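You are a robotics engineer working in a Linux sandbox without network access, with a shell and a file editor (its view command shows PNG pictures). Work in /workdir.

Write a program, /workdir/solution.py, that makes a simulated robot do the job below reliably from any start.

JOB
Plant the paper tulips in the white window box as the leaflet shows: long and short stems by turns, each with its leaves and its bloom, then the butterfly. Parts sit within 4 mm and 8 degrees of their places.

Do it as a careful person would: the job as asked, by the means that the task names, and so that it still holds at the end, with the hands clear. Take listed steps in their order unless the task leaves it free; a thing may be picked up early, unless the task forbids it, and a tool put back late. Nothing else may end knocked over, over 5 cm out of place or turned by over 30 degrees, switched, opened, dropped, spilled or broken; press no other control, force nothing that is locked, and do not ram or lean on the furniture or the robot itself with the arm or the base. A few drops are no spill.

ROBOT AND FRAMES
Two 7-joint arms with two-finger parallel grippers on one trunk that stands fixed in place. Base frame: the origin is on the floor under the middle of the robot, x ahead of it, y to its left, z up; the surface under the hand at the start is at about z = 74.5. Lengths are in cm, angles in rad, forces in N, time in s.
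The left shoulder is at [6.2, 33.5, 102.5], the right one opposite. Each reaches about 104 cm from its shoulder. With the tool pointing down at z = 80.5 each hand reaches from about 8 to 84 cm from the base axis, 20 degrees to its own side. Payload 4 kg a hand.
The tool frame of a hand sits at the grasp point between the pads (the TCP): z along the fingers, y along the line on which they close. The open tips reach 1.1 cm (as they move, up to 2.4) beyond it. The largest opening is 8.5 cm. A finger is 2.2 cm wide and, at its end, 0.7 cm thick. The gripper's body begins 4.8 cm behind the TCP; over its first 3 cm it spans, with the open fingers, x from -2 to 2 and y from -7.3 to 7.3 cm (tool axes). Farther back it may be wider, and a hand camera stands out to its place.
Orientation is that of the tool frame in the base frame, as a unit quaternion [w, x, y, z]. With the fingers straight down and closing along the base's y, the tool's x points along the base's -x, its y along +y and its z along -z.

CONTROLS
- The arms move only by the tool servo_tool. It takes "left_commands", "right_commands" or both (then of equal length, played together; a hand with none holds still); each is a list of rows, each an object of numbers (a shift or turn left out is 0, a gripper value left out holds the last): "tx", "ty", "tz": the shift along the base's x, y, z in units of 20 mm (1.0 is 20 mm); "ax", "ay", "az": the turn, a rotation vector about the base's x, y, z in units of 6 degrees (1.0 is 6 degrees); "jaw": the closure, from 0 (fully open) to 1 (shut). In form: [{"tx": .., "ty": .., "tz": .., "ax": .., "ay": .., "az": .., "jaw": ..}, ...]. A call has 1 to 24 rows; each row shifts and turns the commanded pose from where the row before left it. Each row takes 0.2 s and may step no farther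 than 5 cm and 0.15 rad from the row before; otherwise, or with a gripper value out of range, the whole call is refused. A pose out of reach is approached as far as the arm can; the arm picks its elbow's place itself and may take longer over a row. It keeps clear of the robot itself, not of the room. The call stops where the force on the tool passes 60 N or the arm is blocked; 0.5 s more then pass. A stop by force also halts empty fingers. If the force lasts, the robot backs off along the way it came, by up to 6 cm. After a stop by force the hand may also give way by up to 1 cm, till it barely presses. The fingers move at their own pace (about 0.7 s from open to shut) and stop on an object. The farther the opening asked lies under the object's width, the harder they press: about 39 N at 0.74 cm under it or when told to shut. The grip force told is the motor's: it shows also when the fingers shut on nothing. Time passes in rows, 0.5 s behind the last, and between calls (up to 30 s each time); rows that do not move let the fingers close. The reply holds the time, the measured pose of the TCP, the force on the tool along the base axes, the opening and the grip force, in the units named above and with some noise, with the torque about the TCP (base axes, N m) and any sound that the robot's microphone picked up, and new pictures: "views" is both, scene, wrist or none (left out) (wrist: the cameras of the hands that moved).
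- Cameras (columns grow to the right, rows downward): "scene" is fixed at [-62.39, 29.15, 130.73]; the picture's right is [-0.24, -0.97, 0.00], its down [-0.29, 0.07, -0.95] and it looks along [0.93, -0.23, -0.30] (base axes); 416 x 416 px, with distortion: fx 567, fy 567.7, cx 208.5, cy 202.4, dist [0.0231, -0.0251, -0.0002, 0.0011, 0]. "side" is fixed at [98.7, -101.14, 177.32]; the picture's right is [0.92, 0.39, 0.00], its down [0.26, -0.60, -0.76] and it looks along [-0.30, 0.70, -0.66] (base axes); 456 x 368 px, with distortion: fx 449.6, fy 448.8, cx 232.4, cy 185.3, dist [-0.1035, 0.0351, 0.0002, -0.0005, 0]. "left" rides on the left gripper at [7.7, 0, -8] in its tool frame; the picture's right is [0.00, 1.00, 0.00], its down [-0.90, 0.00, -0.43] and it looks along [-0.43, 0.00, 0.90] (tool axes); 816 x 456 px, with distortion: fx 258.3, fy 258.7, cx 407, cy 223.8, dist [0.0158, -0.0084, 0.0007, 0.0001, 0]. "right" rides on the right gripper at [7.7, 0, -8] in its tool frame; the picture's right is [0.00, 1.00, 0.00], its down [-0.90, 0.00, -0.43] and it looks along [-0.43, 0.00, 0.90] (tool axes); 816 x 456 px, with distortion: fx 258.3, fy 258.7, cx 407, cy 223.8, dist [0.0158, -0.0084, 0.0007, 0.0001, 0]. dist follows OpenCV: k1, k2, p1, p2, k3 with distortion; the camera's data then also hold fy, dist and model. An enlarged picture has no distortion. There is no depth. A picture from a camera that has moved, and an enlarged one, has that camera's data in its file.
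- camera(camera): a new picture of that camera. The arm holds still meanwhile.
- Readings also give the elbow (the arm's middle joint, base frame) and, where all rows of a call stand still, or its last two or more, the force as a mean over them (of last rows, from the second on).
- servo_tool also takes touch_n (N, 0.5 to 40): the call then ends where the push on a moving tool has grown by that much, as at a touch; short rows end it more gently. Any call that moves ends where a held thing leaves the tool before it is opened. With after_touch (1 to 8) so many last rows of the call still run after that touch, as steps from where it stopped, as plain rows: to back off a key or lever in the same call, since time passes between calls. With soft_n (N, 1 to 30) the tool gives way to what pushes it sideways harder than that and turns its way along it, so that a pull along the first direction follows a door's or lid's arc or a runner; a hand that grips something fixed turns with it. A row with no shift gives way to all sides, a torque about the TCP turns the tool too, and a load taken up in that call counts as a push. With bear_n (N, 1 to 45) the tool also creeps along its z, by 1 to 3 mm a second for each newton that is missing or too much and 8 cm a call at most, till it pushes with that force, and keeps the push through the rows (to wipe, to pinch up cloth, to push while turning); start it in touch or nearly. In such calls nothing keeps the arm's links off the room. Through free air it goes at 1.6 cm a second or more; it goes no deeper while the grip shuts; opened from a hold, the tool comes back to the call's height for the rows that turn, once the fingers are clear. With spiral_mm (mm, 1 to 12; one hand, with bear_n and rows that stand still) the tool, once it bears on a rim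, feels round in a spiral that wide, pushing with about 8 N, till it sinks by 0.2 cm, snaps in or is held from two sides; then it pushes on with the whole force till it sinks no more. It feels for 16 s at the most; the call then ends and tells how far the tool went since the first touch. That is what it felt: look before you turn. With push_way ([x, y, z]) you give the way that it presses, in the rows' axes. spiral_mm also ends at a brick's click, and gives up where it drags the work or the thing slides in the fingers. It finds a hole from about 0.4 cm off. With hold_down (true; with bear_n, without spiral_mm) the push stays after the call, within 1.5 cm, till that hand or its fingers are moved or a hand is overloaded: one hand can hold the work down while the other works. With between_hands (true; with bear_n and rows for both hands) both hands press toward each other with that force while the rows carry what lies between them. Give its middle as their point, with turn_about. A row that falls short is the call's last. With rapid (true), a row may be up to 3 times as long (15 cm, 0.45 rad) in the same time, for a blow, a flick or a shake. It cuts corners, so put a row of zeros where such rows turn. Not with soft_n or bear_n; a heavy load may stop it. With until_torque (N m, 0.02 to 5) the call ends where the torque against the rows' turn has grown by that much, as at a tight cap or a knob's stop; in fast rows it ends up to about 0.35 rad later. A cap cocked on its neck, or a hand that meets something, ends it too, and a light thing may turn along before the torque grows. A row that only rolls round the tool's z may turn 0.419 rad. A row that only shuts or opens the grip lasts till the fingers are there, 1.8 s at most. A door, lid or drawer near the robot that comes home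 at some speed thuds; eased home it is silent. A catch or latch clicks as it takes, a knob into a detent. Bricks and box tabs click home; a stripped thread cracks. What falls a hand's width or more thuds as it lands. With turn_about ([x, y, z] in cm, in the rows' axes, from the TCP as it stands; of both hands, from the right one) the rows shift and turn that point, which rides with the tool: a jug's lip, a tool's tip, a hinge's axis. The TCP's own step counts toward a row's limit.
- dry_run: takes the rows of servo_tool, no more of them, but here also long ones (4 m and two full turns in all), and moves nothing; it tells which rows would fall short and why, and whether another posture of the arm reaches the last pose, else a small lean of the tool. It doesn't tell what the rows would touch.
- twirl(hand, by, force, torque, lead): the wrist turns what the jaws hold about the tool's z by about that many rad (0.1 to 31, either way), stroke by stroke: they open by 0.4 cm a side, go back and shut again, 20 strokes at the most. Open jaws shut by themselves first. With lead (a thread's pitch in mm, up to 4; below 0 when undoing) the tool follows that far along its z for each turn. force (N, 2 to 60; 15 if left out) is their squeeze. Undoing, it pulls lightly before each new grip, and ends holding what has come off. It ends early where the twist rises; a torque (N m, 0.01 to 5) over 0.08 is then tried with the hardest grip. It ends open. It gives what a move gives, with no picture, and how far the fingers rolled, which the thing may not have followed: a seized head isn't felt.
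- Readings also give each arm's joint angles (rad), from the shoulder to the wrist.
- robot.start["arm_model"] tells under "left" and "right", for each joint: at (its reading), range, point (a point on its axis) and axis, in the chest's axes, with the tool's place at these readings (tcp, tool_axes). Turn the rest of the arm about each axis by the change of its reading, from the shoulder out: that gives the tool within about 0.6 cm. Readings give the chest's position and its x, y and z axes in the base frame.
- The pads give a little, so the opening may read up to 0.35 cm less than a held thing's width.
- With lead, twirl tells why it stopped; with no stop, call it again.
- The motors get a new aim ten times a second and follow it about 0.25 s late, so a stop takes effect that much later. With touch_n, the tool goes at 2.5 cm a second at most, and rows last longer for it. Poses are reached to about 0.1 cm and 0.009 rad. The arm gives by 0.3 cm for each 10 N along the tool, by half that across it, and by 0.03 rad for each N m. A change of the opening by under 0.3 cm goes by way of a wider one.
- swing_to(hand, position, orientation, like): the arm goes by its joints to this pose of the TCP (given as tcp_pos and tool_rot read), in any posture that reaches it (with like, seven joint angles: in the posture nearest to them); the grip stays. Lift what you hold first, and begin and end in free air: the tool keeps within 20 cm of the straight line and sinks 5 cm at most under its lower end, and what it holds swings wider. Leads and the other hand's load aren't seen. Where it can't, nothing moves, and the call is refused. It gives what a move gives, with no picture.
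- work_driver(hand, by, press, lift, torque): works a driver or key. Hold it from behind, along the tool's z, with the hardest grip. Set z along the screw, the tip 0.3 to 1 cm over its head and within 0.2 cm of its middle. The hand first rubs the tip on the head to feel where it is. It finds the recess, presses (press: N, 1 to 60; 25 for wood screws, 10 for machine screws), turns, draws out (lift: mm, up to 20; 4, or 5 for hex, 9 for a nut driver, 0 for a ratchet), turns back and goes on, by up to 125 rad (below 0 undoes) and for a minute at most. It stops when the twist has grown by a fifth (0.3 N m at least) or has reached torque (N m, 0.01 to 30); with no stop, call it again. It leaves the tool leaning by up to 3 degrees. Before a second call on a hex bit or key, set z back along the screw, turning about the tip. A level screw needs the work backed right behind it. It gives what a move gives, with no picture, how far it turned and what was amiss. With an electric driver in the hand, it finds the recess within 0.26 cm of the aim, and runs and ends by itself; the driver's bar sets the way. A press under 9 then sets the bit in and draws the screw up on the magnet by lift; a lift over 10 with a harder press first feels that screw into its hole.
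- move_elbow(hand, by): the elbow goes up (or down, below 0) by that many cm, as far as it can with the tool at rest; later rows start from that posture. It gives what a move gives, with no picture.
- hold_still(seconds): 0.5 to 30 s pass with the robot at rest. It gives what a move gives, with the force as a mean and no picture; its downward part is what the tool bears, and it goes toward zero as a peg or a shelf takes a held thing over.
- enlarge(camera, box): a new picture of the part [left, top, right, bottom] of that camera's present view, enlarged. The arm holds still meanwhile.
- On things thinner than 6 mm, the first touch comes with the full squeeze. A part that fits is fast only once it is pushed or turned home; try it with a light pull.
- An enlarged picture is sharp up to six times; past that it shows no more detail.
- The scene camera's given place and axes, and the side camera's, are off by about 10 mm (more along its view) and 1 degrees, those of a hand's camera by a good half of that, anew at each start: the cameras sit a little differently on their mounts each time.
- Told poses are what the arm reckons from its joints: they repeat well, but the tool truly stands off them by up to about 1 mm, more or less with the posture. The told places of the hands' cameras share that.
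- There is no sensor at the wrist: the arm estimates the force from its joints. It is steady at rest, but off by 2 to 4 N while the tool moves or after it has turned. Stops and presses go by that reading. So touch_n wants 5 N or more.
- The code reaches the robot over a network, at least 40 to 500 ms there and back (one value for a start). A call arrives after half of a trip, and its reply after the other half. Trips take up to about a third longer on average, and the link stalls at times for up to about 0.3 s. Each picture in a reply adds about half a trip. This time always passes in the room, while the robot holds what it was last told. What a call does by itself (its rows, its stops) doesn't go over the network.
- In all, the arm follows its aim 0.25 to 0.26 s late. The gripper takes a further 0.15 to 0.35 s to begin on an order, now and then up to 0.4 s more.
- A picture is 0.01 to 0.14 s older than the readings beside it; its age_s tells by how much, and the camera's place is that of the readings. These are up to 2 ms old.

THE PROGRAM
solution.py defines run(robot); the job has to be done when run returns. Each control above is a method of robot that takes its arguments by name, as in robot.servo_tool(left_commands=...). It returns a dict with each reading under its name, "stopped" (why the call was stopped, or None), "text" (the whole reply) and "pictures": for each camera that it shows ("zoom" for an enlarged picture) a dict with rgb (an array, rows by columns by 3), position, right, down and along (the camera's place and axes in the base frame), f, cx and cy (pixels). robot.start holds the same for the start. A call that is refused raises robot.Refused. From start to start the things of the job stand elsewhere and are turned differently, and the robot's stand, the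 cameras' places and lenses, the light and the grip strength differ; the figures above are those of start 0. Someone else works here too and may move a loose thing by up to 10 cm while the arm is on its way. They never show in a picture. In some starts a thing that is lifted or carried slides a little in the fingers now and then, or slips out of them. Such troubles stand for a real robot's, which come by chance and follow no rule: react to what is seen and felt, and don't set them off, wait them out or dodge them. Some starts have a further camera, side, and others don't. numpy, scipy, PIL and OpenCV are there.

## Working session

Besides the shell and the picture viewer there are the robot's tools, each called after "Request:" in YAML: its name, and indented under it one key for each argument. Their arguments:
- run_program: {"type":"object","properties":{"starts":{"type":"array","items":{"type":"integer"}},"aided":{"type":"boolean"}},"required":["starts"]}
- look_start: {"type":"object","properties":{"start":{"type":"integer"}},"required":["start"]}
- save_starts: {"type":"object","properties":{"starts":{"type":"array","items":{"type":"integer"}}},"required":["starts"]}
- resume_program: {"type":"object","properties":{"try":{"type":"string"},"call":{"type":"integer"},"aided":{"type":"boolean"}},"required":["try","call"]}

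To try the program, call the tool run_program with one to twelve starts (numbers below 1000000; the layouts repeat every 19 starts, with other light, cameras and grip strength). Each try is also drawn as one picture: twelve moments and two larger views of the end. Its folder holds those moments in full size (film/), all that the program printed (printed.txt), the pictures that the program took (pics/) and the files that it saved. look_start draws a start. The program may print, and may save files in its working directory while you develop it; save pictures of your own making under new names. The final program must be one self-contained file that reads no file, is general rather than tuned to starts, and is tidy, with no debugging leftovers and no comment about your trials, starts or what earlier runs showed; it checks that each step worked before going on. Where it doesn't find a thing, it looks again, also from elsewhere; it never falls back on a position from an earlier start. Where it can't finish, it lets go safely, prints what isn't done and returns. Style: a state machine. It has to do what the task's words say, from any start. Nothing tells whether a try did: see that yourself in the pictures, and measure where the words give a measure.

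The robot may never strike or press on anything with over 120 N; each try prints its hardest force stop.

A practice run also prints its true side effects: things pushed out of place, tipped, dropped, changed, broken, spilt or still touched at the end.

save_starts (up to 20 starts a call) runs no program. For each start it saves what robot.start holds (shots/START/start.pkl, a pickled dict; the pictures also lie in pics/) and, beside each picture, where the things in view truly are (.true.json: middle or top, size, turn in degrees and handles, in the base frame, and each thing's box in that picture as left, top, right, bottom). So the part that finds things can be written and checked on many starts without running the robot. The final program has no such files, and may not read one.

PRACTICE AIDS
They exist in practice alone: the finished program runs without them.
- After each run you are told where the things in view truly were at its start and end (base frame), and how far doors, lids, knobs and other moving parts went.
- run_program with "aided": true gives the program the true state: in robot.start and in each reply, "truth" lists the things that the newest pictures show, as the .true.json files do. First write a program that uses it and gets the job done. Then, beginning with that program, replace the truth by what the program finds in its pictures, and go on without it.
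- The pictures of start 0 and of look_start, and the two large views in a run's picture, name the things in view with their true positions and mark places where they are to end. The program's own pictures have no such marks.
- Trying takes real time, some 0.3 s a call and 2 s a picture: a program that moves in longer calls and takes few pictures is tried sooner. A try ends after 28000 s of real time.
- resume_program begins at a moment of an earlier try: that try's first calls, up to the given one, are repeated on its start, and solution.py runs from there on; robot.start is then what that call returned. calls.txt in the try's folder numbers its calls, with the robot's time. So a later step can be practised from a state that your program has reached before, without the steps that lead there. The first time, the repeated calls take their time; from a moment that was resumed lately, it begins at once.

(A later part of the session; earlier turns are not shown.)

```bash
cd /workdir && cat src/h_plan.py src/i_watch.py
```

```text
# ---------------------------------------------------------------------------------------------
# Grips, and routes that bring a part to its goal

STAND_OFF = 5.5


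@dataclass(eq=False)
class Grip:
    """A way to hold a part: the tool's pose in the part's frame, the width between the pads, the opening
    to come with, and the motion, in the tool frame, by which the part lines up as the pads close."""
    hold: np.ndarray
    width: float
    opening: float
    cost: float = 0
    for_planting: bool = True
    lining_up: np.ndarray = field(default_factory=pose)


def can_straddle(grip, points):
    """Whether the open hand comes to a grip without meeting the part, given by points."""
    way_in = np.array([backed(grip.hold, distance) for distance in (0, 1.5, 3, 4.5)])
    return bool(cloud_gap(hand_shape(grip.opening), way_in, points).min() > 0.25)


def pinches(shape, contact, depth, width, cost, for_planting=True, lined_up=None, play=1.2):
    """The grips at a contact frame, with the finger tips depth beyond it, that the shape itself allows.
    If the pads come askew, lined_up is where the contact frame lies once they have closed."""
    grips = []
    for side in turns_about_z(2):
        offset = pose((depth - tip_reach(width)) * Z) @ side
        lining_up = inverse((contact if lined_up is None else lined_up) @ offset) @ contact @ offset
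        grip = Grip(contact @ offset, width, round(width + play, 1), cost, for_planting, lining_up)
        grips += [grip] * can_straddle(grip, shape.skin)
    return grips


def leaning(spot, tilt, heading=0):
    """A contact frame that closes along x. Its fingers point down, leaning toward y by tilt degrees."""
    return pose(spot) @ turn(Z, heading) @ turn(X, tilt) @ frame((0, 0, 0), X, -Z)


def rod_depth(tilt, inset):
    """The depth at which the pads' leading corner is inset beyond a rod's axis."""
    return (inset - PAD_WIDTH / 2 * abs(np.cos(np.radians(tilt)))) / np.sin(np.radians(tilt))


@lru_cache(maxsize=None)
def grips_for(shape):
    options = []
    if shape in STEMS:
        top = shape.corners[:, 2].max()
        options += [(leaning((0, 0, top - 1.5), tilt), 1.2, 1.0, tilt / 60) for tilt in (0, 15, 30, 45, 60, 90)]
        options += [(leaning((0, 0, top - below), tilt), rod_depth(tilt, 0.38), 1.0, 2.5 + abs(tilt - 90) / 30)
                    for below in (2.5, 5) for tilt in (45, 65, 90)]
    elif shape is BUTTERFLY:
        options += [(leaning((0, 0, height), tilt, heading), rod_depth(tilt, inset), 0.8, cost + abs(tilt - 80) / 80)
                    for height, inset, cost in ((5.4, 1.3, 0), (5.0, 0.7, 0.5), (5.6, 0.38, 1.2), (3.0, 0.7, 2), (5.2, 0.22, 3))
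                    for tilt in (35, 50, 70, 90, 115) for heading in range(0, 360, 15)]
    elif shape is BLOOM:
        options += [(leaning((0, 0, 2.2), tilt), 0.7, 3.55, abs(tilt - 45) / 70) for tilt in range(0, 181, 15)]
    else:
        options += leaf_pinches()
    return [grip for option in options for grip in pinches(shape, *option)]


def leaf_pinches():
    """A leaf pair is held by the two edges of a blade, by a blade's faces, or by its sleeve."""
    waist, blade = (0, -1.67, 4.43), frame((0, 2.3, 5.1), (0, 0.93, -0.365), (0, -0.365, -0.93))
    for tilt, heading in product((0, 15, 30, 42, 55, 68, 80, 90), (0, -13, 13, -26, 26)):
        yield leaning(waist, tilt, heading), 0.9, 2.55, abs(tilt - 50) / 60 + abs(heading) / 8, True, leaning(waist, tilt)
    for swing in range(-90, 91, 15):
        yield blade @ turn(Y, swing), 1.0, 0.7, 1.5
    for swing, roll in product((-30, -15, 0, 15, 30), (22, 40)):
        near_tip = blade @ pose(-0.3 * Z)
        yield near_tip @ turn(Y, swing) @ turn(X, roll), 0.9, 0.7, 2 + roll / 15, False, near_tip @ turn(Y, swing), 1.5 + roll / 40
    for sign in (-1, 1):
        for swing in (45, 60, 75, 90):
            yield blade @ turn(Y, sign * swing), rod_depth(swing, 0.85), 0.7, 2
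        for (swing, inset), outward in product(((105, 0.7), (120, 0.7), (134, 0.7), (140, 0.58), (144, 0.42)), (-0.3, 0.2, 0.8)):
            corner = blade @ pose((sign * inset, 0, -outward)) @ turn(Y, sign * swing)
            yield corner @ pose(sign * PAD_WIDTH / 2 * X), 0, 0.7, swing / 25 + outward - 2 * inset, False
    for tilt in range(90, 181, 15):
        yield leaning((0, 0, 1.3), tilt), 0.6, 2.05, 1, False


def makeshift_grips(part):
    """Grips from above, of any kind, whose pads close on opposite points of the part as it lies."""
    leans = [np.eye(4)] + [spin @ turn(Y, tilt) @ inverse(spin) for tilt in (12, 25, 40, 55, 70) for spin in turns_about_z(12)]
    turns = inverse(pose(axes=part.place[:3, :3])) @ np.array([lean @ spin @ turn(X, 180) for lean in leans for spin in turns_about_z(12)])
    skin, grips = part.shape.skin, []
    for target, depth in product(Shape.thin_out(np.vstack([part.shape.core, part.shape.points]), 2.2), (0.25, 0.9)):
        target = skin[length(skin - target) < length(skin - target).min() + 1.3].mean(0)
        tips = moved(turns, target + depth * turns[:, :3, 2])
        x, y, z = np.moveaxis(carry(inverse(tips), skin), -1, 0)
        under = (np.abs(x) < PAD_WIDTH / 2) & (z < 0) & (z > -PAD_LENGTH)
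        rows, low, high = np.arange(len(tips)), np.where(under, y, 9).argmin(1), np.where(under, y, -9).argmax(1)
        width, middle = y[rows, high] - y[rows, low], (y[rows, high] + y[rows, low]) / 2
        skew = np.hypot(x[rows, high] - x[rows, low], z[rows, high] - z[rows, low]) / (width + 0.5)
        inner = np.where(under & (z < -0.25), y, np.nan)
        taper = width - (np.fmax.reduce(inner, 1) - np.fmin.reduce(inner, 1))
        for i in np.flatnonzero((width > 0.4) & (width < 6.5) & (skew < 0.8) & (taper < 0.15)):
            opening = np.ceil(width[i] / 0.7 + 1) * 0.7
            hold = tips[i] @ pose((0, middle[i], -tip_reach(width[i])))
            grips.append(Grip(hold, width[i], round(opening, 1), 5 + 3 * skew[i] + length(target - part.shape.middle) / 3, False))
    return [grip for grip in grips if can_straddle(grip, part.shape.points)]


@dataclass(eq=False)
class Station:
    """A place for a part, the shift that takes the part from there clear of all else, the cost of using it,
    and the motion by which the part settles when it is let go there."""
    place: np.ndarray
    lift: np.ndarray
    cost: float = 0
    settling: np.ndarray = field(default_factory=pose)

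    @classmethod
    def at(cls, place, shape, obstacles, aside=np.zeros(3), **details):
        lifts = aside + np.arange(1.5, 19, 0.5)[:, None] * Z
        gaps = obstacles.gap(carry(place, shape.points) + lifts[:, None]).min(1)
        return cls(place, lifts[(gaps >= min(1.1, gaps.max() - 0.1)).argmax()], **details)

    @classmethod
    def of(cls, part, scene, obstacles):
        """The station that a part is at. From under the leaflet it has to be drawn out sideways."""
        (left, _, _), (right, _, _) = LEAFLET[0]
        x, behind, _ = carry(inverse(scene.kit @ LEAFLET_LEAN), part.points).T
        under = x[(behind > 0.3) & (x > left - 0.7) & (x < right + 0.7)]
        aside = min(left - 0.9 - under.max(), right + 0.9 - under.min(), key=abs) if len(under) else 0
        return cls.at(part.place, part.shape, obstacles, aside * scene.kit[:3, 0])

    def way_out(self, tool):
        """The tool poses that take the part away from here."""
        sideways = [0.7 * Z, self.lift * (1, 1, 0) + 0.7 * Z] if self.lift[:2].any() else []
        return [moved(tool, shift) for shift in (*sideways, self.lift + 0.5 * Z)]


def tool_costs(arms, tools, lifts, opening, obstacles):
    """What it costs each arm to come to each tool pose along the fingers, and to lift from it."""
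    gap, cost = np.full(len(tools), 2.0), np.zeros((len(arms), len(tools)))
    stops = [tools, backed(tools, STAND_OFF), moved(tools, lifts), backed(tools, STAND_OFF / 2)]
    stops += [moved(tools, lifts * (1, 1, share)) for share in (0.25, 0.5, 0.75)]
    for number, stop in enumerate(stops):
        for some in np.array_split(np.flatnonzero(np.isfinite(cost).any(0)), len(tools) // 3000 + 1):
            gap[some] = np.minimum(gap[some], obstacles.hand_gap(stop[some], opening))
            cost[:, gap < 0.25] = np.inf
            some = some[gap[some] >= 0.25]
            for row, arm in zip(cost, arms if number < 3 and len(some) else ()):
                strain, elbows = best_postures(arm.side, stop[some])
                row[some] += np.where(obstacles.arm_gap(stop[some], elbows) > 1.5, strain / 4, np.inf)
    return cost + np.maximum(1.4 - gap, 0) ** 2 * 1.5


def access(arms, symmetries, stations, grips, obstacles):
    """Tool poses by station, grip and symmetry, and each arm's cost for them."""
    holds = symmetries @ np.array([grip.hold for grip in grips])[:, None]
    tools = np.array([station.place for station in stations])[:, None, None] @ holds
    lifts = np.broadcast_to(np.array([station.lift for station in stations])[:, None, None], (*tools.shape[:3], 3))
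    openings = np.array([[grip.opening] for grip in grips])
    cost = np.full((len(arms), *tools.shape[:3]), np.inf)
    for opening in np.unique(openings):
        some = (openings == opening) & (tools[..., 2, 2] < 0.2)
        keys = np.round(np.c_[tools[some].reshape(-1, 16), lifts[some]] + 1e-4, 2)
        _, first, again = np.unique(keys, axis=0, return_index=True, return_inverse=True)
        cost[:, some] = tool_costs(arms, tools[some][first], lifts[some][first], opening, obstacles)[:, again.ravel()]
    return tools, cost


def brink(spots):
    """How near to the table's edge spots of the kit's frame are: 1 at the edge, 0 from 13 cm inward."""
    low, high = np.array(TABLE)[:, :2]
    return np.maximum(1 - np.minimum(spots[..., :2] - low, high - spots[..., :2]).min(-1) / 13, 0)


def free_spots(scene, obstacles, count):
    """Roomy spots on the mat, in front of the box and beside it."""
    spots = np.array([(x, y, 0) for x in np.arange(-9, 47) for y in np.arange(-17.5, 4)])
    room = obstacles.tree.query(carry(scene.kit, spots + 2.5 * Z))[0]
    room = np.minimum(room, Boxes([block(*WINDOW_BOX)]).gap(spots + Z) - 1)
    merit = np.minimum(room, 6.5) - length(carry(scene.kit, spots) - (55, -15, 75)) / 15 - 4 * brink(spots)
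    chosen = []
    for index in np.argsort(-merit):
        if room[index] > 2.8 and len(chosen) < count and all(length(spots[index] - spot) > 9 for spot in chosen):
            chosen.append(spots[index])
    return chosen


def rack_places(shape, last_hole):
    """Places for a rod in the rack, or in the box's last hole: where it is let go, where it settles, and the cost.
    The butterfly leans in the rack's wide holes."""
    waist, lean = pose(RACK_LEVEL / 2 * Z), turn(X, -8 if shape is BUTTERFLY else 0)
    for spin in turns_about_z(24 if shape is BUTTERFLY else 1):
        for place in (pose(hole - RACK_LEVEL * Z) @ spin for hole in RACK_HOLES[[0, 2, 4]]):
            yield place, place @ waist @ lean @ inverse(waist), 5.5
        if last_hole:
            place = pose(HOLES[-1] - HOLE_DEPTH * Z) @ spin
            yield place, place, 4.5


def mat_places(scene, shape, obstacles, rest):
    """The like on the mat, for a part that rests this way up. One that is to lie is let go a little
    above the mat, which leaves the hand room."""
    resting = moved(rest, -carry(rest, shape.middle) * (1, 1, 0) - carry(rest, shape.corners)[:, 2].min() * Z)
    upright = rest[2, 2] > 0.999
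    for spot, spin in product(free_spots(scene, obstacles, 3 if shape in RODS else 5), turns_about_z(12 if upright else 8)):
        place = pose(spot) @ spin @ resting
        yield (place, place, 4) if upright else (moved(place, 0.9 * Z), place, 7)


def clear_stations(scene, shape, obstacles, places):
    """Stations at those of the places where the part has room."""
    stations = []
    for place, rest, cost in places:
        points = carry(scene.kit @ rest, shape.points)
        above = points[points[:, 2] > scene.kit[2, 3] + (SOIL_LEVEL + 1 if place[2, 2] > 0.99 and shape in RODS else 0.8)]
        if min(obstacles.gap(above).min(initial=9), obstacles.tree.query(points)[0].min()) > 0.7:
            settling, cost = scene.kit @ rest @ inverse(scene.kit @ place), cost + 3 * brink(carry(rest, shape.middle))
            stations.append(Station.at(scene.kit @ place, shape, obstacles, cost=cost, settling=settling))
    return stations


def way_stations(scene, shape, obstacles, last_hole):
    """Places where a part can be put down, upright or lying, to be gripped anew."""
    upright = rack_places(shape, last_hole) if shape in RODS else mat_places(scene, shape, obstacles, shape.rests[0])
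    return clear_stations(scene, shape, obstacles, chain(upright, mat_places(scene, shape, obstacles, shape.rests[1])))


@dataclass(eq=False)
class Pick:
    cost: float
    arm: Arm
    tool: np.ndarray
    grip: Grip
    station: Station

    def resembles(self, arms, tools):
        """Which of these arms at these tool poses would make much the same pick."""
        alike = (angle_between(tools, self.tool) < 20) & (length(tools[..., :3, 3] - self.tool[:3, 3]) < 2)
        return np.array([alike & (arm is self.arm) for arm in arms])


class Route:
    """The ways to bring a part to a goal: at once, or with stops to grip it anew. With no goal, out of the way."""

    UNKNOWN = 30

    def __init__(self, scene, arms, part, goal=None, grips=None):
        self.scene, self.arms, self.part, self.shape, self.symmetries = scene, arms, part, part.shape, part.shape.symmetries
        self.obstacles, self.grips = scene.obstacles(but=[part]), grips or grips_for(part.shape)
        self.goal = None if goal is None else Station.at(goal, self.shape, self.obstacles)
        self.grip_costs = np.array([[grip.cost + arm.reluctance for grip in self.grips] for arm in arms])

    def access(self, stations, grips=None, arms=None):
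        return access(arms or self.arms, self.symmetries, stations, grips or self.grips, self.obstacles)

    @cached_property
    def plantings(self):
        """The tool poses that plant the part, by grip and symmetry, and each arm's cost for them."""
        tools, cost = self.access([self.goal])
        return tools[0], np.where(np.c_[[grip.for_planting for grip in self.grips]], cost[:, 0], np.inf)

    @property
    def direct(self):
        """The cost of planting at once, by arm and grip."""
        return np.full(self.grip_costs.shape, np.inf) if self.goal is None else self.plantings[1].min(-1)

    @cached_property
    def detours(self):
        """The way stations, the cost of going on from each, and the cost by arm and grip of going by them."""
        stations = way_stations(self.scene, self.shape, self.obstacles, self.shape is BUTTERFLY and bool(self.goal))
        if not stations:
            return [], np.empty(0), self.direct
        settled = [Station(station.settling @ station.place, station.lift) for station in stations]
        arrive, depart, onward = self.access(stations)[1].min(-1), self.access(settled)[1].min(-1), self.direct
        for _ in range(2):
            leave = (depart + (self.grip_costs + (onward if self.goal else 0))[:, None]).min((0, 2))
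            leave = np.minimum(leave, self.UNKNOWN) + [station.cost for station in stations]
            onward = np.minimum(self.direct, (arrive + leave[:, None]).min(1))
        return stations, leave, onward

    def picks(self, roundabout, failed):
        """Different ways to pick the part up, best first. Those like the failed ones cost more."""
        station = Station.of(self.part, self.scene, self.obstacles)
        tools, cost = (values.squeeze(axis) for values, axis in zip(self.access([station]), (0, 1)))
        onward = np.full(cost.shape, np.inf)
        if self.goal:
            turning = angle_between(tools[:, :, None], self.plantings[0][:, None]) / 300
            onward = (self.plantings[1][:, :, None] + turning).min(-1)
        if roundabout and np.isfinite(cost).any():
            onward = np.minimum(onward, self.detours[2][..., None] + 0.6)
        total, picks = cost + self.grip_costs[..., None] + onward, []
        for pick in failed:
            total += 5 * pick.resembles(self.arms, tools)
        while len(picks) < 8 and np.isfinite(total).any():
            a, g, s = np.unravel_index(total.argmin(), total.shape)
            picks.append(Pick(total[a, g, s], self.arms[a], tools[g, s], self.grips[g], station))
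            total[picks[-1].resembles(self.arms, tools)] = np.inf
        return picks

    def drops(self, arm, grip):
        """The stations to put the held part at, each with a tool pose, best first."""
        def options(stations, onward, count):
            tools, cost = self.access(stations, [grip], [arm])
            total = cost[0, :, 0] + np.c_[onward] + angle_between(tools[:, 0], arm.tool) / 200
            best = np.unravel_index(np.argsort(total, axis=None)[:min(np.isfinite(total).sum(), count)], total.shape)
            return [(stations[i], tools[i, 0, s]) for i, s in zip(*best)]

        if self.goal and grip.for_planting:
            yield from options([self.goal], [0], 6)
        if self.detours[0]:
            yield from options(*self.detours[:2], 8)


class Rescue(Route):
    """The ways to take a part that no proper grip can reach, and to lay it down in the open as it lay."""

    def __init__(self, scene, arms, part):
        super().__init__(scene, arms, part, grips=makeshift_grips(part))
        self.symmetries, self.rest = np.eye(4)[None], pose(axes=(inverse(scene.kit) @ part.place)[:3, :3])

    @cached_property
    def detours(self):
        stations = clear_stations(self.scene, self.shape, self.obstacles, mat_places(self.scene, self.shape, self.obstacles, self.rest))
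        return stations, np.array([station.cost for station in stations]), np.zeros(self.grip_costs.shape)


def part_above(scene, part, place):
    """A part that is in the way of lifting this one from a place, or of lowering it there; or None."""
    points, guided = carry(place, part.shape.points), scene.mouth(part, place) is not None
    for other in scene.located(but=[part]):
        if scene.mouth(other, other.place) is None or guided and other.shape not in RODS:
            apart = other.points[:, None] - points
            rises = apart[length(apart[..., :2]) < 0.4][:, 2]
            if (rises > 0).any() and (guided or np.median(rises) > 0 and rises.min() < 2.5):
                return other
    return None


# ---------------------------------------------------------------------------------------------
# The leaflet's steps


@dataclass(eq=False)
class Task:
    """A part of this name at this place in the kit's frame, on the stem that another task plants."""
    name: str
    shape: Shape
    hole: int
    place: np.ndarray
    stem: "Task" = None

    def errors(self, part, scene):
        """How far a part is from this task's place, in cm and in degrees."""
        goal = scene.kit @ self.place
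        place = self.shape.most_like(part.place, goal)
        angle = np.degrees(np.arccos(min(place[2, 2], 1))) if self.shape in STEMS else angle_between(place, goal)
        return length(carry(place, self.shape.middle) - carry(goal, self.shape.middle)), angle

    def doer(self, scene):
        """The part that sits in this task's place, or None."""
        for part in scene.located():
            if part.name == self.name and np.less(self.errors(part, scene), (0.36, 6.5)).all():
                return part
        return None


def leaflet():
    """The tasks in their order: long stems, short stems, leaves, blooms, and the butterfly."""
    feet = [pose(hole - HOLE_DEPTH * Z) for hole in HOLES]
    stems = {hole: Task("long stem", LONG_STEM, hole, feet[hole]) for hole in (0, 2, 4)}
    stems.update({hole: Task("short stem", SHORT_STEM, hole, feet[hole]) for hole in (1, 3)})
    leaves = [Task("leaf pair", LEAF, hole, pose(HOLES[hole]), stems[hole]) for hole in range(5)]
    blooms = [Task(f"{BLOOM_ORDER[hole]} bloom", BLOOM, hole,
                   moved(feet[hole], 2 * stems[hole].shape.core - SOCKET_DEPTH * Z), stems[hole]) for hole in (1, 3, 0, 2, 4)]
    return [*stems.values(), *leaves, *blooms, Task("butterfly", BUTTERFLY, 5, feet[5] @ turn(Z, 180))]


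TASKS = leaflet()


# ---------------------------------------------------------------------------------------------
# Watching the table

SAFE_HEIGHT = 18


def looking_at(target, distance, heading, dip):
    """The tool pose whose camera sees the target, above the fingers, from a distance, by heading and dip."""
    camera = turn(Z, heading) @ turn(Y, dip) @ frame(-distance * X, -Z, X) @ turn(X, -12)
    return moved(camera, target) @ inverse(CAMERA_MOUNT)


def sightlines(tools, opening, points, screens):
    """The ways from the camera at each tool pose to each point, and how well the point would show, up to 1."""
    cameras = tools @ CAMERA_MOUNT
    local, rays = carry(inverse(cameras), points), points - cameras[:, None, :3, 3]
    framed = (np.abs(local[..., :2]) < local[..., 2:] * (1.25, 0.72)).all(-1)
    hand = hand_shape(round(opening, 1))
    for row, tool, camera in zip(framed, tools, cameras):
        row &= ~hand.hide(CAMERA_MOUNT[:3, 3], carry(inverse(tool), points)) & ~screens.hide(camera[:3, 3], points)
    return unit(rays), framed * np.clip((62 - length(rays)) / 32, 0, 1)


def vantages(arm, points, earlier, scene):
    """Tool poses for a view of the points, the one that adds most to the earlier views first."""
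    options = product(Shape.thin_out(points, 14), (30, 38), range(0, 360, 24), (45, 60, 75, 90))
    tools = np.array([looking_at(*option) for option in options])
    strain, elbows = best_postures(arm.side, tools)
    obstacles = scene.obstacles(keep_above=SAFE_HEIGHT)
    usable = np.isfinite(strain)
    usable[usable] = obstacles.hand_gap(tools[usable], arm.width) > 2.5
    usable[usable] = obstacles.arm_gap(tools[usable], elbows[usable]) > 3
    if not usable.any():
        return []
    tools, strain = tools[usable], strain[usable]
    rays, gain = sightlines(tools, arm.width, points, scene.screens())
    for view in earlier:
        old_rays, seen = sightlines(view.tool[None], view.opening, points, scene.screens())
        gain *= (1 - seen * np.exp(-(length(rays - old_rays) / 0.45) ** 2)) * 0.55 ** seen
        gain *= 1 - 0.4 * np.exp(-(angle_between(tools, view.tool)[:, None] / 30) ** 2)
    merit = gain.sum(1) / (gain.sum(1).max() + 1e-9) - strain / 8 - angle_between(tools, arm.tool) / 1200
    return list(tools[np.argsort(-merit)[:10]])


def look(arm, scene, held=None):
    """Takes a view. The parts that it shows in their places keep it; those that it shows gone are doubted."""
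    view = arm.photograph()
    for part in scene.located(but=[held]) if arm.calibrated else ():
        if view.contains(view.project(part.middle)[0], -40) and length(part.middle - view.eye) < 50:
            sight = Sight(view, part, part.place, scene)
            tally = sight.tally(part.place, 0.2 + part.leeway)
            if tally.confirms:
                part.keep(sight)
            elif tally.refutes:
                part.doubt(view)
    return view


def tour(arm, scene, points, count, earlier=()):
    """The earlier views, and so many more of the points from above all parts."""
    views = list(earlier)
    arm.withdraw(max(scene.kit[2, 3] + SAFE_HEIGHT + 1 - arm.lowest, 0) * Z, scene.obstacles())
    for _ in range(count):
        obstacles = scene.obstacles(keep_above=min(SAFE_HEIGHT, arm.lowest - scene.kit[2, 3] - 1.5))
        for tool in vantages(arm, points, views, scene):
            try:
                arm.travel(tool, obstacles)
            except NoWay:
                continue
            views.append(look(arm, scene))
            break
    return views


def table_points(scene):
    """Points all over the table and its neighbour's near end, and on the rack."""
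    points = [(x, y, 2) for x in range(-22, 66, 6) for y in range(-21, 28, 6)]
    points = carry(scene.kit, [*points, *RACK_HOLES + 11 * Z])
    return points[Boxes(scene.fixtures()).gap(points) > 0]


def align_camera(arm, views, scene):
    """Trims a camera's calibration until the located parts' outlines lie on their edges in the views."""
    for reach in (0.8, 0.5, 0.3, 0.3, 0.2, 0.2):
        rows = np.vstack([np.diag([3, 3, 3, 100, 100, 100, 0])[:6]] + [
            Sight(view, part, part.place, scene).equations(part.place, reach, view.camera)
            for view in views for part in scene.located() if view.contains(view.project(part.middle)[0])])
        step = np.linalg.lstsq(rows[:, :6], rows[:, 6], rcond=None)[0]
        arm.camera_error = arm.camera_error @ inverse(twisted(np.eye(4), step, np.zeros(3)))


def free_holes(scene):
    """The holes with no part in or on them."""
    holes = np.vstack([HOLES, RACK_HOLES])
    return holes[scene.obstacles().tree.query(carry(scene.kit, holes + 1.5 * Z))[0] > 1.2]


def reconsider(scene, views):
    """Settles the doubted parts by these views, and looks for the missing ones.

    A part in a hole or on a stem is taken to be there unless the views speak against it.
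    A loose one that fits poorly where it was is searched for afresh."""
    doubted, fallbacks = [part for part in scene.located() if part.doubted], []
    for part in doubted:
        former, match = part.place, Match(part, part.place, views, scene)
        tallies = [Sight(view, part, former, scene).tally(former, 0.2) for view in views]
        guided = scene.mouth(part, former) is not None and sum(t.confirms for t in tallies) >= sum(t.refutes for t in tallies)
        if match.convinces or guided and match.sights and match.score > 0:
            match.adopt()
        elif not guided:
            part.place, part.sights = None, []
            fallbacks.append(match)
        if part.place is None or part.shape.distance(part.place, former) > 0.4:
            part.alarms = []
        part.doubted = False
    missing = scene.missing()
    search(scene, views)
    for match in fallbacks:
        if match.part.place is None and match.passes and all(length(match.middle - other.middle) > 2 for other in scene.located()):
            match.adopt()
    for part in missing:
        if part.place is not None:
            Match(part, part.place, views, scene).adopt()
```

```bash
cd /workdir && cut -c1-190 runs/017_start3/log.txt | grep -v '^   stop.*changed by as much\|^   sound' | grep -v "^   held\| aim mouth\| grasp width\|verify grasp" | head -170; cat src/c_kit.py | head -280
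```

```text
5 76s survey missing [] kit [64.26 -1.46 75.42] -90.03 cam [-0.01 -0.19  0.73] [ 0.39  0.73 -0.18] cpu 55
35 76s choose long stem [-13.9  -1.5   8.1] cost 0.3 right w 1.0 tilt 15 az 136 up 1.00 cpu 5
44 124s bring aim goal tilt 14 az 135 
   FORCED DROP long stem [ 0.3 -0.2 23.8]
45 128s aim SETBACK the long stem has slipped out
PRINT aim: the long stem has slipped out
50 132s choose -> inspect [('long stem', array([ 0.1,  0. , 16.1]))] 
50 143s inspect missing [] 
57 143s choose long stem [-14.    3.5   8.1] cost 0.3 right w 1.0 tilt 15 az 116 up 1.00 
67 172s bring aim goal tilt 15 az 121 
76 185s push_home release left [0.27 0.05 0.05] f [ 0.2 -0.9 -1.2] 
78 189s release 1 [array([0.05, 0.  ])] err [0.05 0.04 0.07] tilt 0.0/0 yaw -90/-87.0 
81 189s choose long stem [-14.   -6.5   8. ] cost 0.3 right w 1.0 tilt 15 az 126 up 1.00 
   refused 93 swing_to it found no way there; nothing moved
   refused 94 swing_to it found no way there; nothing moved
   refused 95 swing_to it found no way there; nothing moved
   refused 96 swing_to it found no way there; nothing moved
   refused 97 swing_to it found no way there; nothing moved
   refused 98 swing_to it found no way there; nothing moved
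   noway 0 98
   refused 99 swing_to it found no way there; nothing moved
   refused 100 swing_to it found no way there; nothing moved
   refused 101 swing_to it found no way there; nothing moved
   refused 102 swing_to it found no way there; nothing moved
   refused 103 swing_to it found no way there; nothing moved
   refused 104 swing_to it found no way there; nothing moved
   noway 1 104
   refused 105 swing_to it found no way there; nothing moved
   refused 106 swing_to it found no way there; nothing moved
   refused 107 swing_to it found no way there; nothing moved
   refused 108 swing_to it found no way there; nothing moved
   refused 109 swing_to it found no way there; nothing moved
   refused 110 swing_to it found no way there; nothing moved
   noway 2 110
89 227s bring aim goal tilt 14 az 90 cpu 4
118 240s push_home release left [-0.01 -0.01  0.11] f [0.5 0.3 0.1] 
120 244s release 1 [array([0.11, 0.  ])] err [0.05 0.04 0.13] tilt 0.0/0 yaw -120/-123.0 
123 244s choose short stem [-14.  -16.5   6.5] cost 0.1 right w 1.0 tilt 0 az 7 up 1.00 
132 281s bring aim goal tilt 0 az -112 
143 296s push_home release left [ 0.04 -0.05  0.  ] f [-0.3 -1.5  1. ] 
145 300s release 1 [array([0., 0.])] err [0.06 0.04 0.02] tilt 0.0/0 yaw -90/-83.0 
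148 300s choose short stem [-14.  -11.5   6.5] cost 0.1 right w 1.0 tilt 0 az 151 up 1.00 
161 337s bring aim goal tilt 0 az 31 
167 348s push_home release left [0.02 0.01 0.02] f [0.3 0.3 1.1] 
169 352s release 1 [array([0.02, 0.  ])] err [0.05 0.04 0.04] tilt 0.0/0 yaw -90/-77.0 
172 352s choose leaf pair [ 15.6 -21.3   2.8] cost 0.7 right w 2.55 tilt 41 az 19 up 1.00 
181 370s bring aim goal tilt 42 az 91 
190 387s push_home release left [ 0.01 -0.02  0.05] f [-0.1  0.4  1.6] 
193 391s release 1 [array([0.05, 0.07])] err [-0.04  0.14  0.07] tilt 0.0/0 yaw 90/88.0 
196 391s choose leaf pair [39.5 -7.5  2.8] cost 1.1 right w 2.55 tilt 41 az -178 up 1.00 
208 431s bring aim goal tilt 41 az 90 
220 447s push_home release left [0.01 0.02 0.16] f [ 0.3 -0.1  2.6] 
223 452s release 1 [array([0.16, 0.02])] err [-0.04  0.04  0.18] tilt 0.0/0 yaw -90/91.0 
226 452s choose leaf pair [45.7  4.3  2.8] cost 1.2 right w 2.55 tilt 42 az 160 up 1.00 
236 474s bring aim goal tilt 41 az 90 
243 489s push_home release left [-0.04  0.03 -0.06] f [0.9 0.2 0. ] 
246 494s release 1 [array([0.06, 0.24])] err [ 0.05  0.04 -0.04] tilt 0.0/0 yaw 90/-90.0 
249 494s choose leaf pair [ 47.5 -21.7   2.7] cost 1.2 right w 2.55 tilt 42 az -167 up 1.00 
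258 514s bring aim goal tilt 41 az 89 
263 526s push_home release left [-0.   -0.04  0.06] f [-0.4  0.3  1.3] 
266 530s release 1 [array([0.06, 0.14])] err [0.05 0.14 0.08] tilt 0.0/0 yaw 90/88.0 
269 530s choose leaf pair [33.9  0.6  2.9] cost 2.5 right w 2.55 tilt 14 az 100 up 1.00 
282 560s bring aim goal tilt 14 az 91 
287 574s push_home release left [-0.03 -0.02 -0.06] f [ 0.4 -0.5  0.3] 
290 579s release 1 [array([0.06, 0.21])] err [ 0.05  0.04 -0.04] tilt 0.0/0 yaw -90/89.0 
293 579s choose yellow bloom [-5.3 -9.7  2.4] cost 0.6 right w 3.55 tilt 29 az 155 up 1.00 
   FORCED DROP yellow bloom [ 3.7 -2.8 23. ]
302 599s bring SETBACK stopped on the way (forced drop)
PRINT bring: stopped on the way (forced drop)
308 604s choose -> inspect [('yellow bloom', array([ 2.8, -2.7, 21.9]))] 
308 626s inspect missing [] cpu 4
318 626s choose -> inspect [('leaf pair', array([-0. , -0. ,  7.3]))] 
318 642s inspect missing [] 
325 642s choose leaf pair [-0.  -0.   7.3] cost 0.8 right w 2.55 tilt 55 az 72 up 1.00 
335 664s bring aim goal tilt 55 az 90 
340 677s push_home release left [-0.01  0.03  0.06] f [-0.6 -0.1  0. ] 
342 682s release 1 [array([0.06, 0.07])] err [0.16 0.04 0.08] tilt 0.0/0 yaw 90/90.0 
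345 682s choose -> inspect [('leaf pair', array([5.5, 0. , 7.4]))] 
345 718s inspect missing [] 
359 718s choose leaf pair [5.5 0.  7.3] cost 8.5 right w 2.55 tilt 0 az 0 up 1.00 cpu 17
   refused 371 swing_to it found no way there; nothing moved
   refused 372 swing_to it found no way there; nothing moved
   refused 374 swing_to it found no way there; nothing moved
   refused 376 swing_to it found no way there; nothing moved
   refused 379 swing_to it found no way there; nothing moved
   refused 380 swing_to it found no way there; nothing moved
   noway 3 380
   refused 381 swing_to it found no way there; nothing moved
   refused 382 swing_to it found no way there; nothing moved
   refused 383 swing_to it found no way there; nothing moved
   refused 384 swing_to it found no way there; nothing moved
   refused 385 swing_to it found no way there; nothing moved
   refused 386 swing_to it found no way there; nothing moved
   noway 4 386
   refused 387 swing_to it found no way there; nothing moved
   refused 388 swing_to it found no way there; nothing moved
   FORCED DROP leaf pair [36.2  2.3 34.9]
369 800s bring SETBACK stopped on the way (forced drop)
PRINT bring: stopped on the way (forced drop)
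395 802s choose -> inspect [('leaf pair', array([37. ,  0.8, 31.9])), ('pink bloom', array([ 28.6, -20.7,   2.4]))] 
395 850s inspect missing [] cpu 3
409 850s choose -> inspect [('leaf pair', array([34. ,  1.2,  1.8]))] 
409 867s inspect missing [] 
416 867s choose leaf pair [34.   1.3  1.8] cost 6.8 right w 6.3483783365193815 tilt 11 az 120 RESCUE up 0.16 
421 881s lift SETBACK the leaf pair does not show in the fingers
PRINT lift: the leaf pair does not show in the fingers
425 886s bring put_down stage [34.6 -7.8  2.2] up 0.16 tilt 11 az 120 
427 894s release 0 [] err [ 0.33 -0.44 -0.33] tilt 80.9/70 yaw 90/32.0 
430 894s choose -> inspect [('leaf pair', array([22. ,  0. ,  7.2])), ('leaf pair', array([ 34. , -10.5,   1.6]))] 
430 905s inspect missing [] cpu 7
437 905s choose leaf pair [15.5  1.   7.2] cost 6.5 right w 2.55 tilt 41 az 90 CLEAR up 1.00 cpu 19
438 935s verify choose err [ 0.09  0.02 -0.02] tilt 0.2/0 yaw -89/91.0 
439 935s choose -> inspect [('long stem', array([22. , -0. ,  9.2]))] 
439 949s inspect missing ['long stem', 'short stem'] cpu 12
446 949s choose -> hunt [] 
446 986s hunt missing ['long stem', 'short stem', 'short stem'] cpu 18
457 986s choose -> hunt [] 
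457 1048s hunt missing ['long stem', 'short stem', 'short stem'] cpu 29
473 1048s choose -> hunt [] 
473 1090s hunt missing ['long stem', 'long stem', 'long stem', 'short stem', 'short stem'] cpu 48
482 1090s choose SETBACK no way to fetch a long stem
PRINT choose: no way to fetch a long stem
482 1090s choose SETBACK no way to fetch a long stem
PRINT choose: no way to fetch a long stem
482 1090s choose SETBACK no way to fetch a long stem
PRINT choose: no way to fetch a long stem
482 1090s choose SETBACK no way to fetch a short stem
PRINT choose: no way to fetch a short stem
482 1090s choose SETBACK no way to fetch a short stem
PRINT choose: no way to fetch a short stem
482 1090s choose leaf pair [-0.9  0.2  7.3] cost 5.1 right w 2.55 tilt 54 az 93 CLEAR up 1.00 cpu 32
   stop 492 the held thing left the tool; the comman [ 62.08 -26.95  96.67] [ 0.4 -1.4  0.6]
491 1138s bring SETBACK stopped on the way (stopped in row 12 (right hand): the held thing left the tool; the commanded pose is now the measured one)
PRINT bring: stopped on the way (stopped in row 12 (right hand): the held thing left the tool; the commanded pose is now the measured one)
495 1142s choose -> inspect [('leaf pair', array([24.2,  0.6, 18.6]))] 
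495 1175s inspect missing ['long stem', 'leaf pair'] cpu 22
509 1175s choose -> hunt [] 
509 1230s hunt missing ['long stem', 'leaf pair'] cpu 29
522 1230s choose -> hunt [] 
522 1290s hunt missing ['long stem', 'long stem', 'leaf pair'] cpu 31
535 1290s choose -> hunt [] 
535 1342s hunt missing ['long stem', 'long stem', 'leaf pair'] cpu 21
544 1342s choose leaf pair [26.4  2.2  7.3] cost 6.3 right w 2.55 tilt 54 az 86 CLEAR up 1.00 cpu 36
555 1396s bring aim stage [37.  -0.5  0. ] up 1.00 tilt 55 az 116 
   stop 557 the held thing left the tool; the comman [ 61.05 -39.79  82.62] [-0.3  0.6  0.7]
556 1396s aim SETBACK the leaf pair has slipped out
PRINT aim: the leaf pair has slipped out
560 1401s choose -> inspect [('leaf pair', array([37. , -0.5,  4.5]))] 
560 1423s inspect missing ['long stem', 'leaf pair', 'leaf pair'] cpu 21
571 1423s choose -> hunt [] 
571 1465s hunt missing ['long stem', 'leaf pair'] cpu 25
581 1465s choose -> hunt [] 
581 1507s hunt missing ['leaf pair'] cpu 23
590 1507s choose -> hunt [] 
590 1561s hunt missing ['long stem', 'leaf pair'] cpu 45
601 1561s choose butterfly [-18.1  -6.8   0.7] cost 15.8 left w 0.8 tilt 20 az -39 up 0.11 cpu 16
PRINT left camera: too few views of the holes
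601 1660s take_arm  cpu 6
635 1690s bring aim stage [-14.   -6.5   0. ] up 1.00 tilt 69 az 14 
647 1704s push_home release left [-0.01 -0.06  0.08] f [ 0.4 -0.2  0.4] 
649 1708s release 1 [] err [0.02 0.07 0.04] tilt 6.2/5 yaw -151/29.0 
652 1708s choose butterfly [-13.2  -5.9   7. ] cost 2.0 right w 0.8 tilt 56 az -150 up 0.99 
   FORCED DROP butterfly [18.8 -4.7 30.2]
661 1735s bring SETBACK stopped on the way (forced drop)
PRINT bring: stopped on the way (forced drop)
667 1739s choose -> inspect [('butterfly', array([18.2, -3.3, 30.7]))] 
667 1751s inspect missing ['long stem', 'leaf pair'] cpu 14
674 1751s choose -> hunt [] 
674 1789s hunt missing ['long stem', 'leaf pair'] cpu 20
686 1789s choose -> hunt [] 
# ---------------------------------------------------------------------------------------------
# The kit. Its frame lies on the mat under hole 1, with x along the row and y toward the leaflet.

SURFACE_HEIGHT = 74.5
MAT_THICKNESS = 0.9
SOIL_LEVEL, HOLE_DEPTH, SOCKET_DEPTH = 4.5, 3.5, 2.0
HOLES = np.array([(x, 0, SOIL_LEVEL) for x in (0, 5.5, 11, 16.5, 22, 27.7)])
RACK_LEVEL = 2.65
RACK_HOLES = np.array([(-14, y, RACK_LEVEL) for y in np.arange(-16.5, 9, 5)])
PEGS = [(x, -15) for x in np.arange(-0.5, 28, 7)] + [(40.8, y) for y in np.arange(-17, 10, 6.5)]
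MAT = ((-23.3, -22.3, -MAT_THICKNESS), (49.6, 31, 0))
WINDOW_BOX = ((-3.5, -3.5, 0), (30.8, 3.5, SOIL_LEVEL + 0.1))
RACK = ((-15.5, -18.7, 0), (-12.5, 10.7, RACK_LEVEL))
TABLE = ((-24.8, -23.8, -40), (52.2, 34, -MAT_THICKNESS))
NEXT_TABLE = ((52.2, -44, -40), (140, 34, -2.9))
CHEST = ((-20, -47, 0), (17, 47, 74.5))
WALL = ((-200, 34, -75), (200, 80, 150))
CLOTH = (((57.3, 1.5, -3), (80, 16, 7)), ((60, -5, -3), (80, 1.5, 5)))
LEAFLET_FOOT = ((-7.2, 11.2, 0), (34.6, 30.8, 0.25))
LEAFLET_LEAN = pose((0, 11, 0)) @ turn(X, -30)
LEAFLET = (((-7.2, 0, 0), (34.6, 0.7, 30.5)), ((1.0, 0, 0), (26.4, 12, 30.5)))
BLOOM_ORDER = ("red", "yellow", "pink", "purple", "orange")


class Shape:
    """A kind of part: its convex pieces, the turns that leave it as it was, a point in its thick,
    and the ways that point down when it rests on a table."""

    def __init__(self, pieces, symmetries, core, downs):
        self.pieces = [np.array(piece, float) for piece in pieces]
        self.symmetries, self.core = np.array(symmetries), np.array(core)
        self.rests = [inverse(frame((0, 0, 0), X + 2 * Y, -np.array(down))) for down in downs]
        self.corners = np.vstack(self.pieces)
        self.skin = self.sample(0.2)
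        self.points = self.thin_out(np.vstack([self.corners, self.skin]), 0.55)
        self.middle = self.skin.mean(0)
        self.radius = length(self.corners - self.middle).max()

    def sample(self, spacing):
        points = []
        for piece in self.pieces:
            for a, b, c in piece[ConvexHull(piece).simplices]:
                points += [line(a, end, spacing) for end in line(b, c, spacing)]
        return self.thin_out(np.vstack(points), spacing)

    @staticmethod
    def thin_out(points, spacing):
        """Some of the points, earlier ones by choice, with none of the rest farther than the spacing."""
        kept, tree = np.ones(len(points), bool), cKDTree(points)
        for i, point in enumerate(points):
            if kept[i]:
                kept[tree.query_ball_point(point, spacing)] = False
                kept[i] = True
        return points[kept]

    def distance(self, first, second):
        """How far the shape's corners are apart at two places, at most, with its symmetries allowed for."""
        return length(carry(first @ self.symmetries, self.corners) - carry(second, self.corners)).max(1).min()

    def most_like(self, place, other):
        """Of the poses that put the shape at this place, the one that is turned most like the other."""
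        alike = place @ self.symmetries
        return alike[angle_between(alike, other).argmin()]


def turns_about_z(count):
    return [turn(Z, 360 * i / count) for i in range(count)]


def round_piece(*rings):
    angles = np.radians(np.arange(0, 360, 22.5))
    return [(r * np.cos(a), r * np.sin(a), z) for r, z in rings for a in angles]


def square_piece(*rings):
    return [(x * half, y * half, z) for half, z in rings for x in (-1, 1) for y in (-1, 1)]


def stem_shape(size):
    rod = round_piece((0.33, 0), (0.5, 0.4), (0.5, size - 0.4), (0.33, size))
    ends = (np.eye(4), pose((0, 0, size)) @ turn(X, 180))
    return Shape([rod], [end @ spin for end in ends for spin in turns_about_z(24)], (0, 0, size / 2), [-Z, X])


def leaf_shape():
    half = np.array([(0, 3.41, 7.0), (1.3, 1.67, 4.43), (1.03, 1.03, 2.4), (0, 0.92, 0.86)])
    half = np.vstack([half, half + (0, 0.08, -0.03)])
    blades = [half * (x, y, 1) for x in (-1, 1) for y in (-1, 1)]
    sleeve = square_piece((0.88, 0), (1.03, 2.8))
    return Shape([sleeve] + blades, turns_about_z(2), (0, 0, 1.5), [-Z, (1, 0, -0.1), (0, 0.94, -0.35)])


def bloom_shape():
    body = square_piece((0.85, 0), (1.65, 1.15), (1.65, 2.25), (1.55, 3.03))
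    bud = square_piece((0.9, 3.03)) + [(0, 0, 4.73)]
    petal = [(1.85, 0, 5.0), (1.55, 1.55, 3.03), (1.55, -1.55, 3.03), (1.65, 0, 2.25), (1.1, 0, 3.03)]
    petals = [carry(spin, petal) for spin in turns_about_z(4)]
    return Shape([body, bud] + petals, turns_about_z(4), (0, 0, 2.2), [-Z, (1, 0, -0.05), Z])


def butterfly_shape():
    stick = round_piece((0.24, 0), (0.4, 0.4), (0.4, 9.85))
    upper = np.array([(0.2, 0.55, 10.32), (2.49, 1.18, 11.77), (2.19, 1.13, 9.6), (0.2, 0.55, 9.3)])
    lower = np.array([(0.2, 0.55, 9.15), (1.8, 1.02, 9.4), (1.89, 1.05, 8.0), (0.71, 0.7, 7.42)])
    wings = [np.vstack([wing, wing + (0, 0.14, 0)]) * (x, 1, 1) for wing in (upper, lower) for x in (-1, 1)]
    return Shape([stick] + wings, [np.eye(4)], (0, 0.8, 9.7), [-Z, (0, 0.99, -0.1), (0.55, -0.83, 0), (-0.55, -0.83, 0)])


LONG_STEM, SHORT_STEM = stem_shape(16), stem_shape(13)
LEAF, BLOOM, BUTTERFLY = leaf_shape(), bloom_shape(), butterfly_shape()
STEMS = (LONG_STEM, SHORT_STEM)
RODS = (*STEMS, BUTTERFLY)


@dataclass(eq=False)
class Part:
    """One loose part: its place (None when that is unknown), the sights that bear it out,
    and the viewpoints from which this place has been doubted."""
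    name: str
    shape: Shape
    colour: str
    place: np.ndarray = None
    sights: list = field(default_factory=list)
    doubted: bool = False
    alarms: list = field(default_factory=list)

    @property
    def leeway(self):
        """How far off its outline may seem, which grows with each false alarm."""
        return 0.1 * min(len(self.alarms), 3)

    @property
    def middle(self):
        return carry(self.place, self.shape.middle)

    @property
    def points(self):
        return carry(self.place, self.shape.points)

    def doubt(self, view):
        """Doubts the place on account of a view, unless a view from there has raised a false alarm before."""
        if all(length(view.eye - eye) > 4 for eye in self.alarms):
            self.doubted = True
            self.alarms.append(view.eye)

    def keep(self, sight):
        """Adds a sight, and beyond six drops the one that tells least."""
        self.sights.append(sight)
        if len(self.sights) > 6:
            rays = np.array([sight.view.eye - self.middle for sight in self.sights])
            apart = length(unit(rays)[:, None] - unit(rays)) + 9 * np.eye(len(rays))
            del self.sights[(apart.min(1) / length(rays))[:-1].argmin()]


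def kit_parts():
    parts = [Part("long stem", LONG_STEM, "green") for _ in range(3)]
    parts += [Part("short stem", SHORT_STEM, "green") for _ in range(2)]
    parts += [Part("leaf pair", LEAF, "green") for _ in range(5)]
    parts += [Part(f"{colour} bloom", BLOOM, colour) for colour in BLOOM_ORDER]
    return parts + [Part("butterfly", BUTTERFLY, "blue")]


@lru_cache(maxsize=None)
def fixture_points():
    """The kit's thin and sharp fixtures as points: pegs, upper edges, and the leaflet's free sides."""
    points = [line((x, y, 0.3), (x, y, 1.8), 0.8) + 0.3 * SIGNS[i] * (1, 1, 0) for x, y in PEGS for i in (0, 2, 4, 6)]
    for low, high in (WINDOW_BOX, RACK):
        ring = [(low[0], low[1]), (high[0], low[1]), (high[0], high[1]), (low[0], high[1])]
        points += [line((*a, high[2]), (*b, high[2]), 1.0) for a, b in zip(ring, ring[1:] + ring[:1])]
    (left, _, _), (right, thickness, top) = LEAFLET[0]
    sheet = [line((left, 0, top), (right, 0, top), 1.5)]
    sheet += [line((x, thickness / 2, 0), (x, thickness / 2, top), 0.6) for x in (left, right)]
    sheet += [line((x, 0, 0), (x, 0, top), 2.0) for inset in (1.5, 3.5, 6) for x in (left + inset, right - inset)]
    return np.vstack([*points, carry(LEAFLET_LEAN, np.vstack(sheet))])


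class Obstacles:
    """What a hand has to keep clear of: solid boxes and clouds of points."""

    def __init__(self, blocks, points=()):
        self.solids = Boxes(blocks)
        self.points = np.vstack([np.full((1, 3), 1e3), *points]).astype(np.float32)
        self.tree = cKDTree(self.points)

    def gap(self, points):
        return np.minimum(self.solids.gap(points), self.tree.query(points, distance_upper_bound=9)[0])

    def hand_gap(self, tools, opening, load=None):
        """The least gap round the hand at each tool pose. A load is given by points in the tool frame.

        The finger tips may come closer to a solid than the rest, so their gap counts fourfold."""
        hand = hand_shape(round(float(opening), 1))
        probes = hand.corners
        if load is not None:
            probes = np.vstack([probes, load])
            hand = Boxes(hand.blocks + [bounding_block(load)])
        weights = np.where(np.arange(len(probes)) < 4 * len(SIGNS), 4, 1)
        gaps = np.empty(len(tools))
        for some in np.array_split(np.arange(len(tools)), len(tools) // 200 + 1):
            gaps[some] = (self.solids.gap(carry(tools[some], probes)) * weights).min(1)
            some = some[gaps[some] > -2]
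            gaps[some] = np.minimum(gaps[some], cloud_gap(hand, tools[some], self.points))
        return gaps

    def arm_gap(self, tools, elbows):
        wrists = backed(tools, HAND_LENGTH)[:, None, :3, 3]
        probes = wrists + np.linspace(0, 1, 6)[:, None] * (elbows[:, None] - wrists)
        return self.gap(probes).min(1) - ARM_RADIUS


def bounding_block(points):
    middle = points.mean(0)
    within = pose(middle, np.linalg.svd(points - middle, full_matrices=False)[2].T)
    local = carry(inverse(within), points)
    return block(local.min(0), local.max(0), within)


def cloud_gap(boxes, tools, points, enough=3.0):
    """The least gap between boxes that ride on the tool and a cloud of points, for each tool pose."""
    local = carry(inverse(tools).astype(np.float32), points)
    near = ((local > boxes.corners.min(0) - enough) & (local < boxes.corners.max(0) + enough)).all(-1)
    gaps = np.full(near.shape, enough, np.float32)
    gaps[near] = boxes.gap(local[near])
    return np.minimum(gaps.min(1), enough)


class Scene:
    """What is known of the table."""

    def __init__(self):
        self.kit = None
        self.parts = kit_parts()

    def located(self, but=()):
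        return [part for part in self.parts if part.place is not None and part not in but]

    def missing(self):
        return [part for part in self.parts if part.place is None]

    def fixtures(self):
        """The fixed things as boxes, the low ones first."""
        level = (MAT, LEAFLET_FOOT, NEXT_TABLE, TABLE, WINDOW_BOX, RACK, WALL, *CLOTH)
        solids = [block(*corners, self.kit) for corners in level]
        return solids + [block(*corners, self.kit @ LEAFLET_LEAN) for corners in LEAFLET] + [block(*CHEST)]

    def screens(self):
        """The fixed things that can hide a part."""
        return Boxes(self.fixtures()[3:])

    def obstacles(self, but=(), keep_above=None, more=()):
        if self.kit is None:
            return Obstacles([block((-200, -200, 0), (200, 200, SURFACE_HEIGHT + 25))])
        solids = self.fixtures()
        if keep_above is not None:
            solids.append(block((TABLE[0][0] - 8, -50, -60), (*NEXT_TABLE[1][:2], keep_above), self.kit))
        return Obstacles(solids, [carry(self.kit, fixture_points()), *(part.points for part in self.located(but)), *more])

    def mouth(self, part, place):
        """The upper end of the hole or stem that a part at this place is in or on, or None."""
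        ends = list(carry(self.kit, np.vstack([HOLES, RACK_HOLES])))
        if part.shape not in RODS:
            ends = [carry(stem.place, 2 * stem.shape.core) for stem in self.located() if stem.shape in STEMS]
        ends = [end for end in ends if length((end - place[:3, 3])[:2]) < 0.9 and end[2] > place[2, 3] > self.kit[2, 3] - 0.5]
        return ends[0] if ends and place[2, 2] > 0.95 else None

    def threaded(self, part, place):
        """The place made true to the box's hole, for a part that the hole or its stem guides; else as it is."""
        mouth = self.mouth(part, place)
        if mouth is None or place[2, 2] < 0.99 or mouth[2] < max(place[2, 3] + 1.2, self.kit[2, 3] + SOIL_LEVEL - 0.5):
            return place
        return frame((*mouth[:2], place[2, 3]), place[:3, 1], Z)
```

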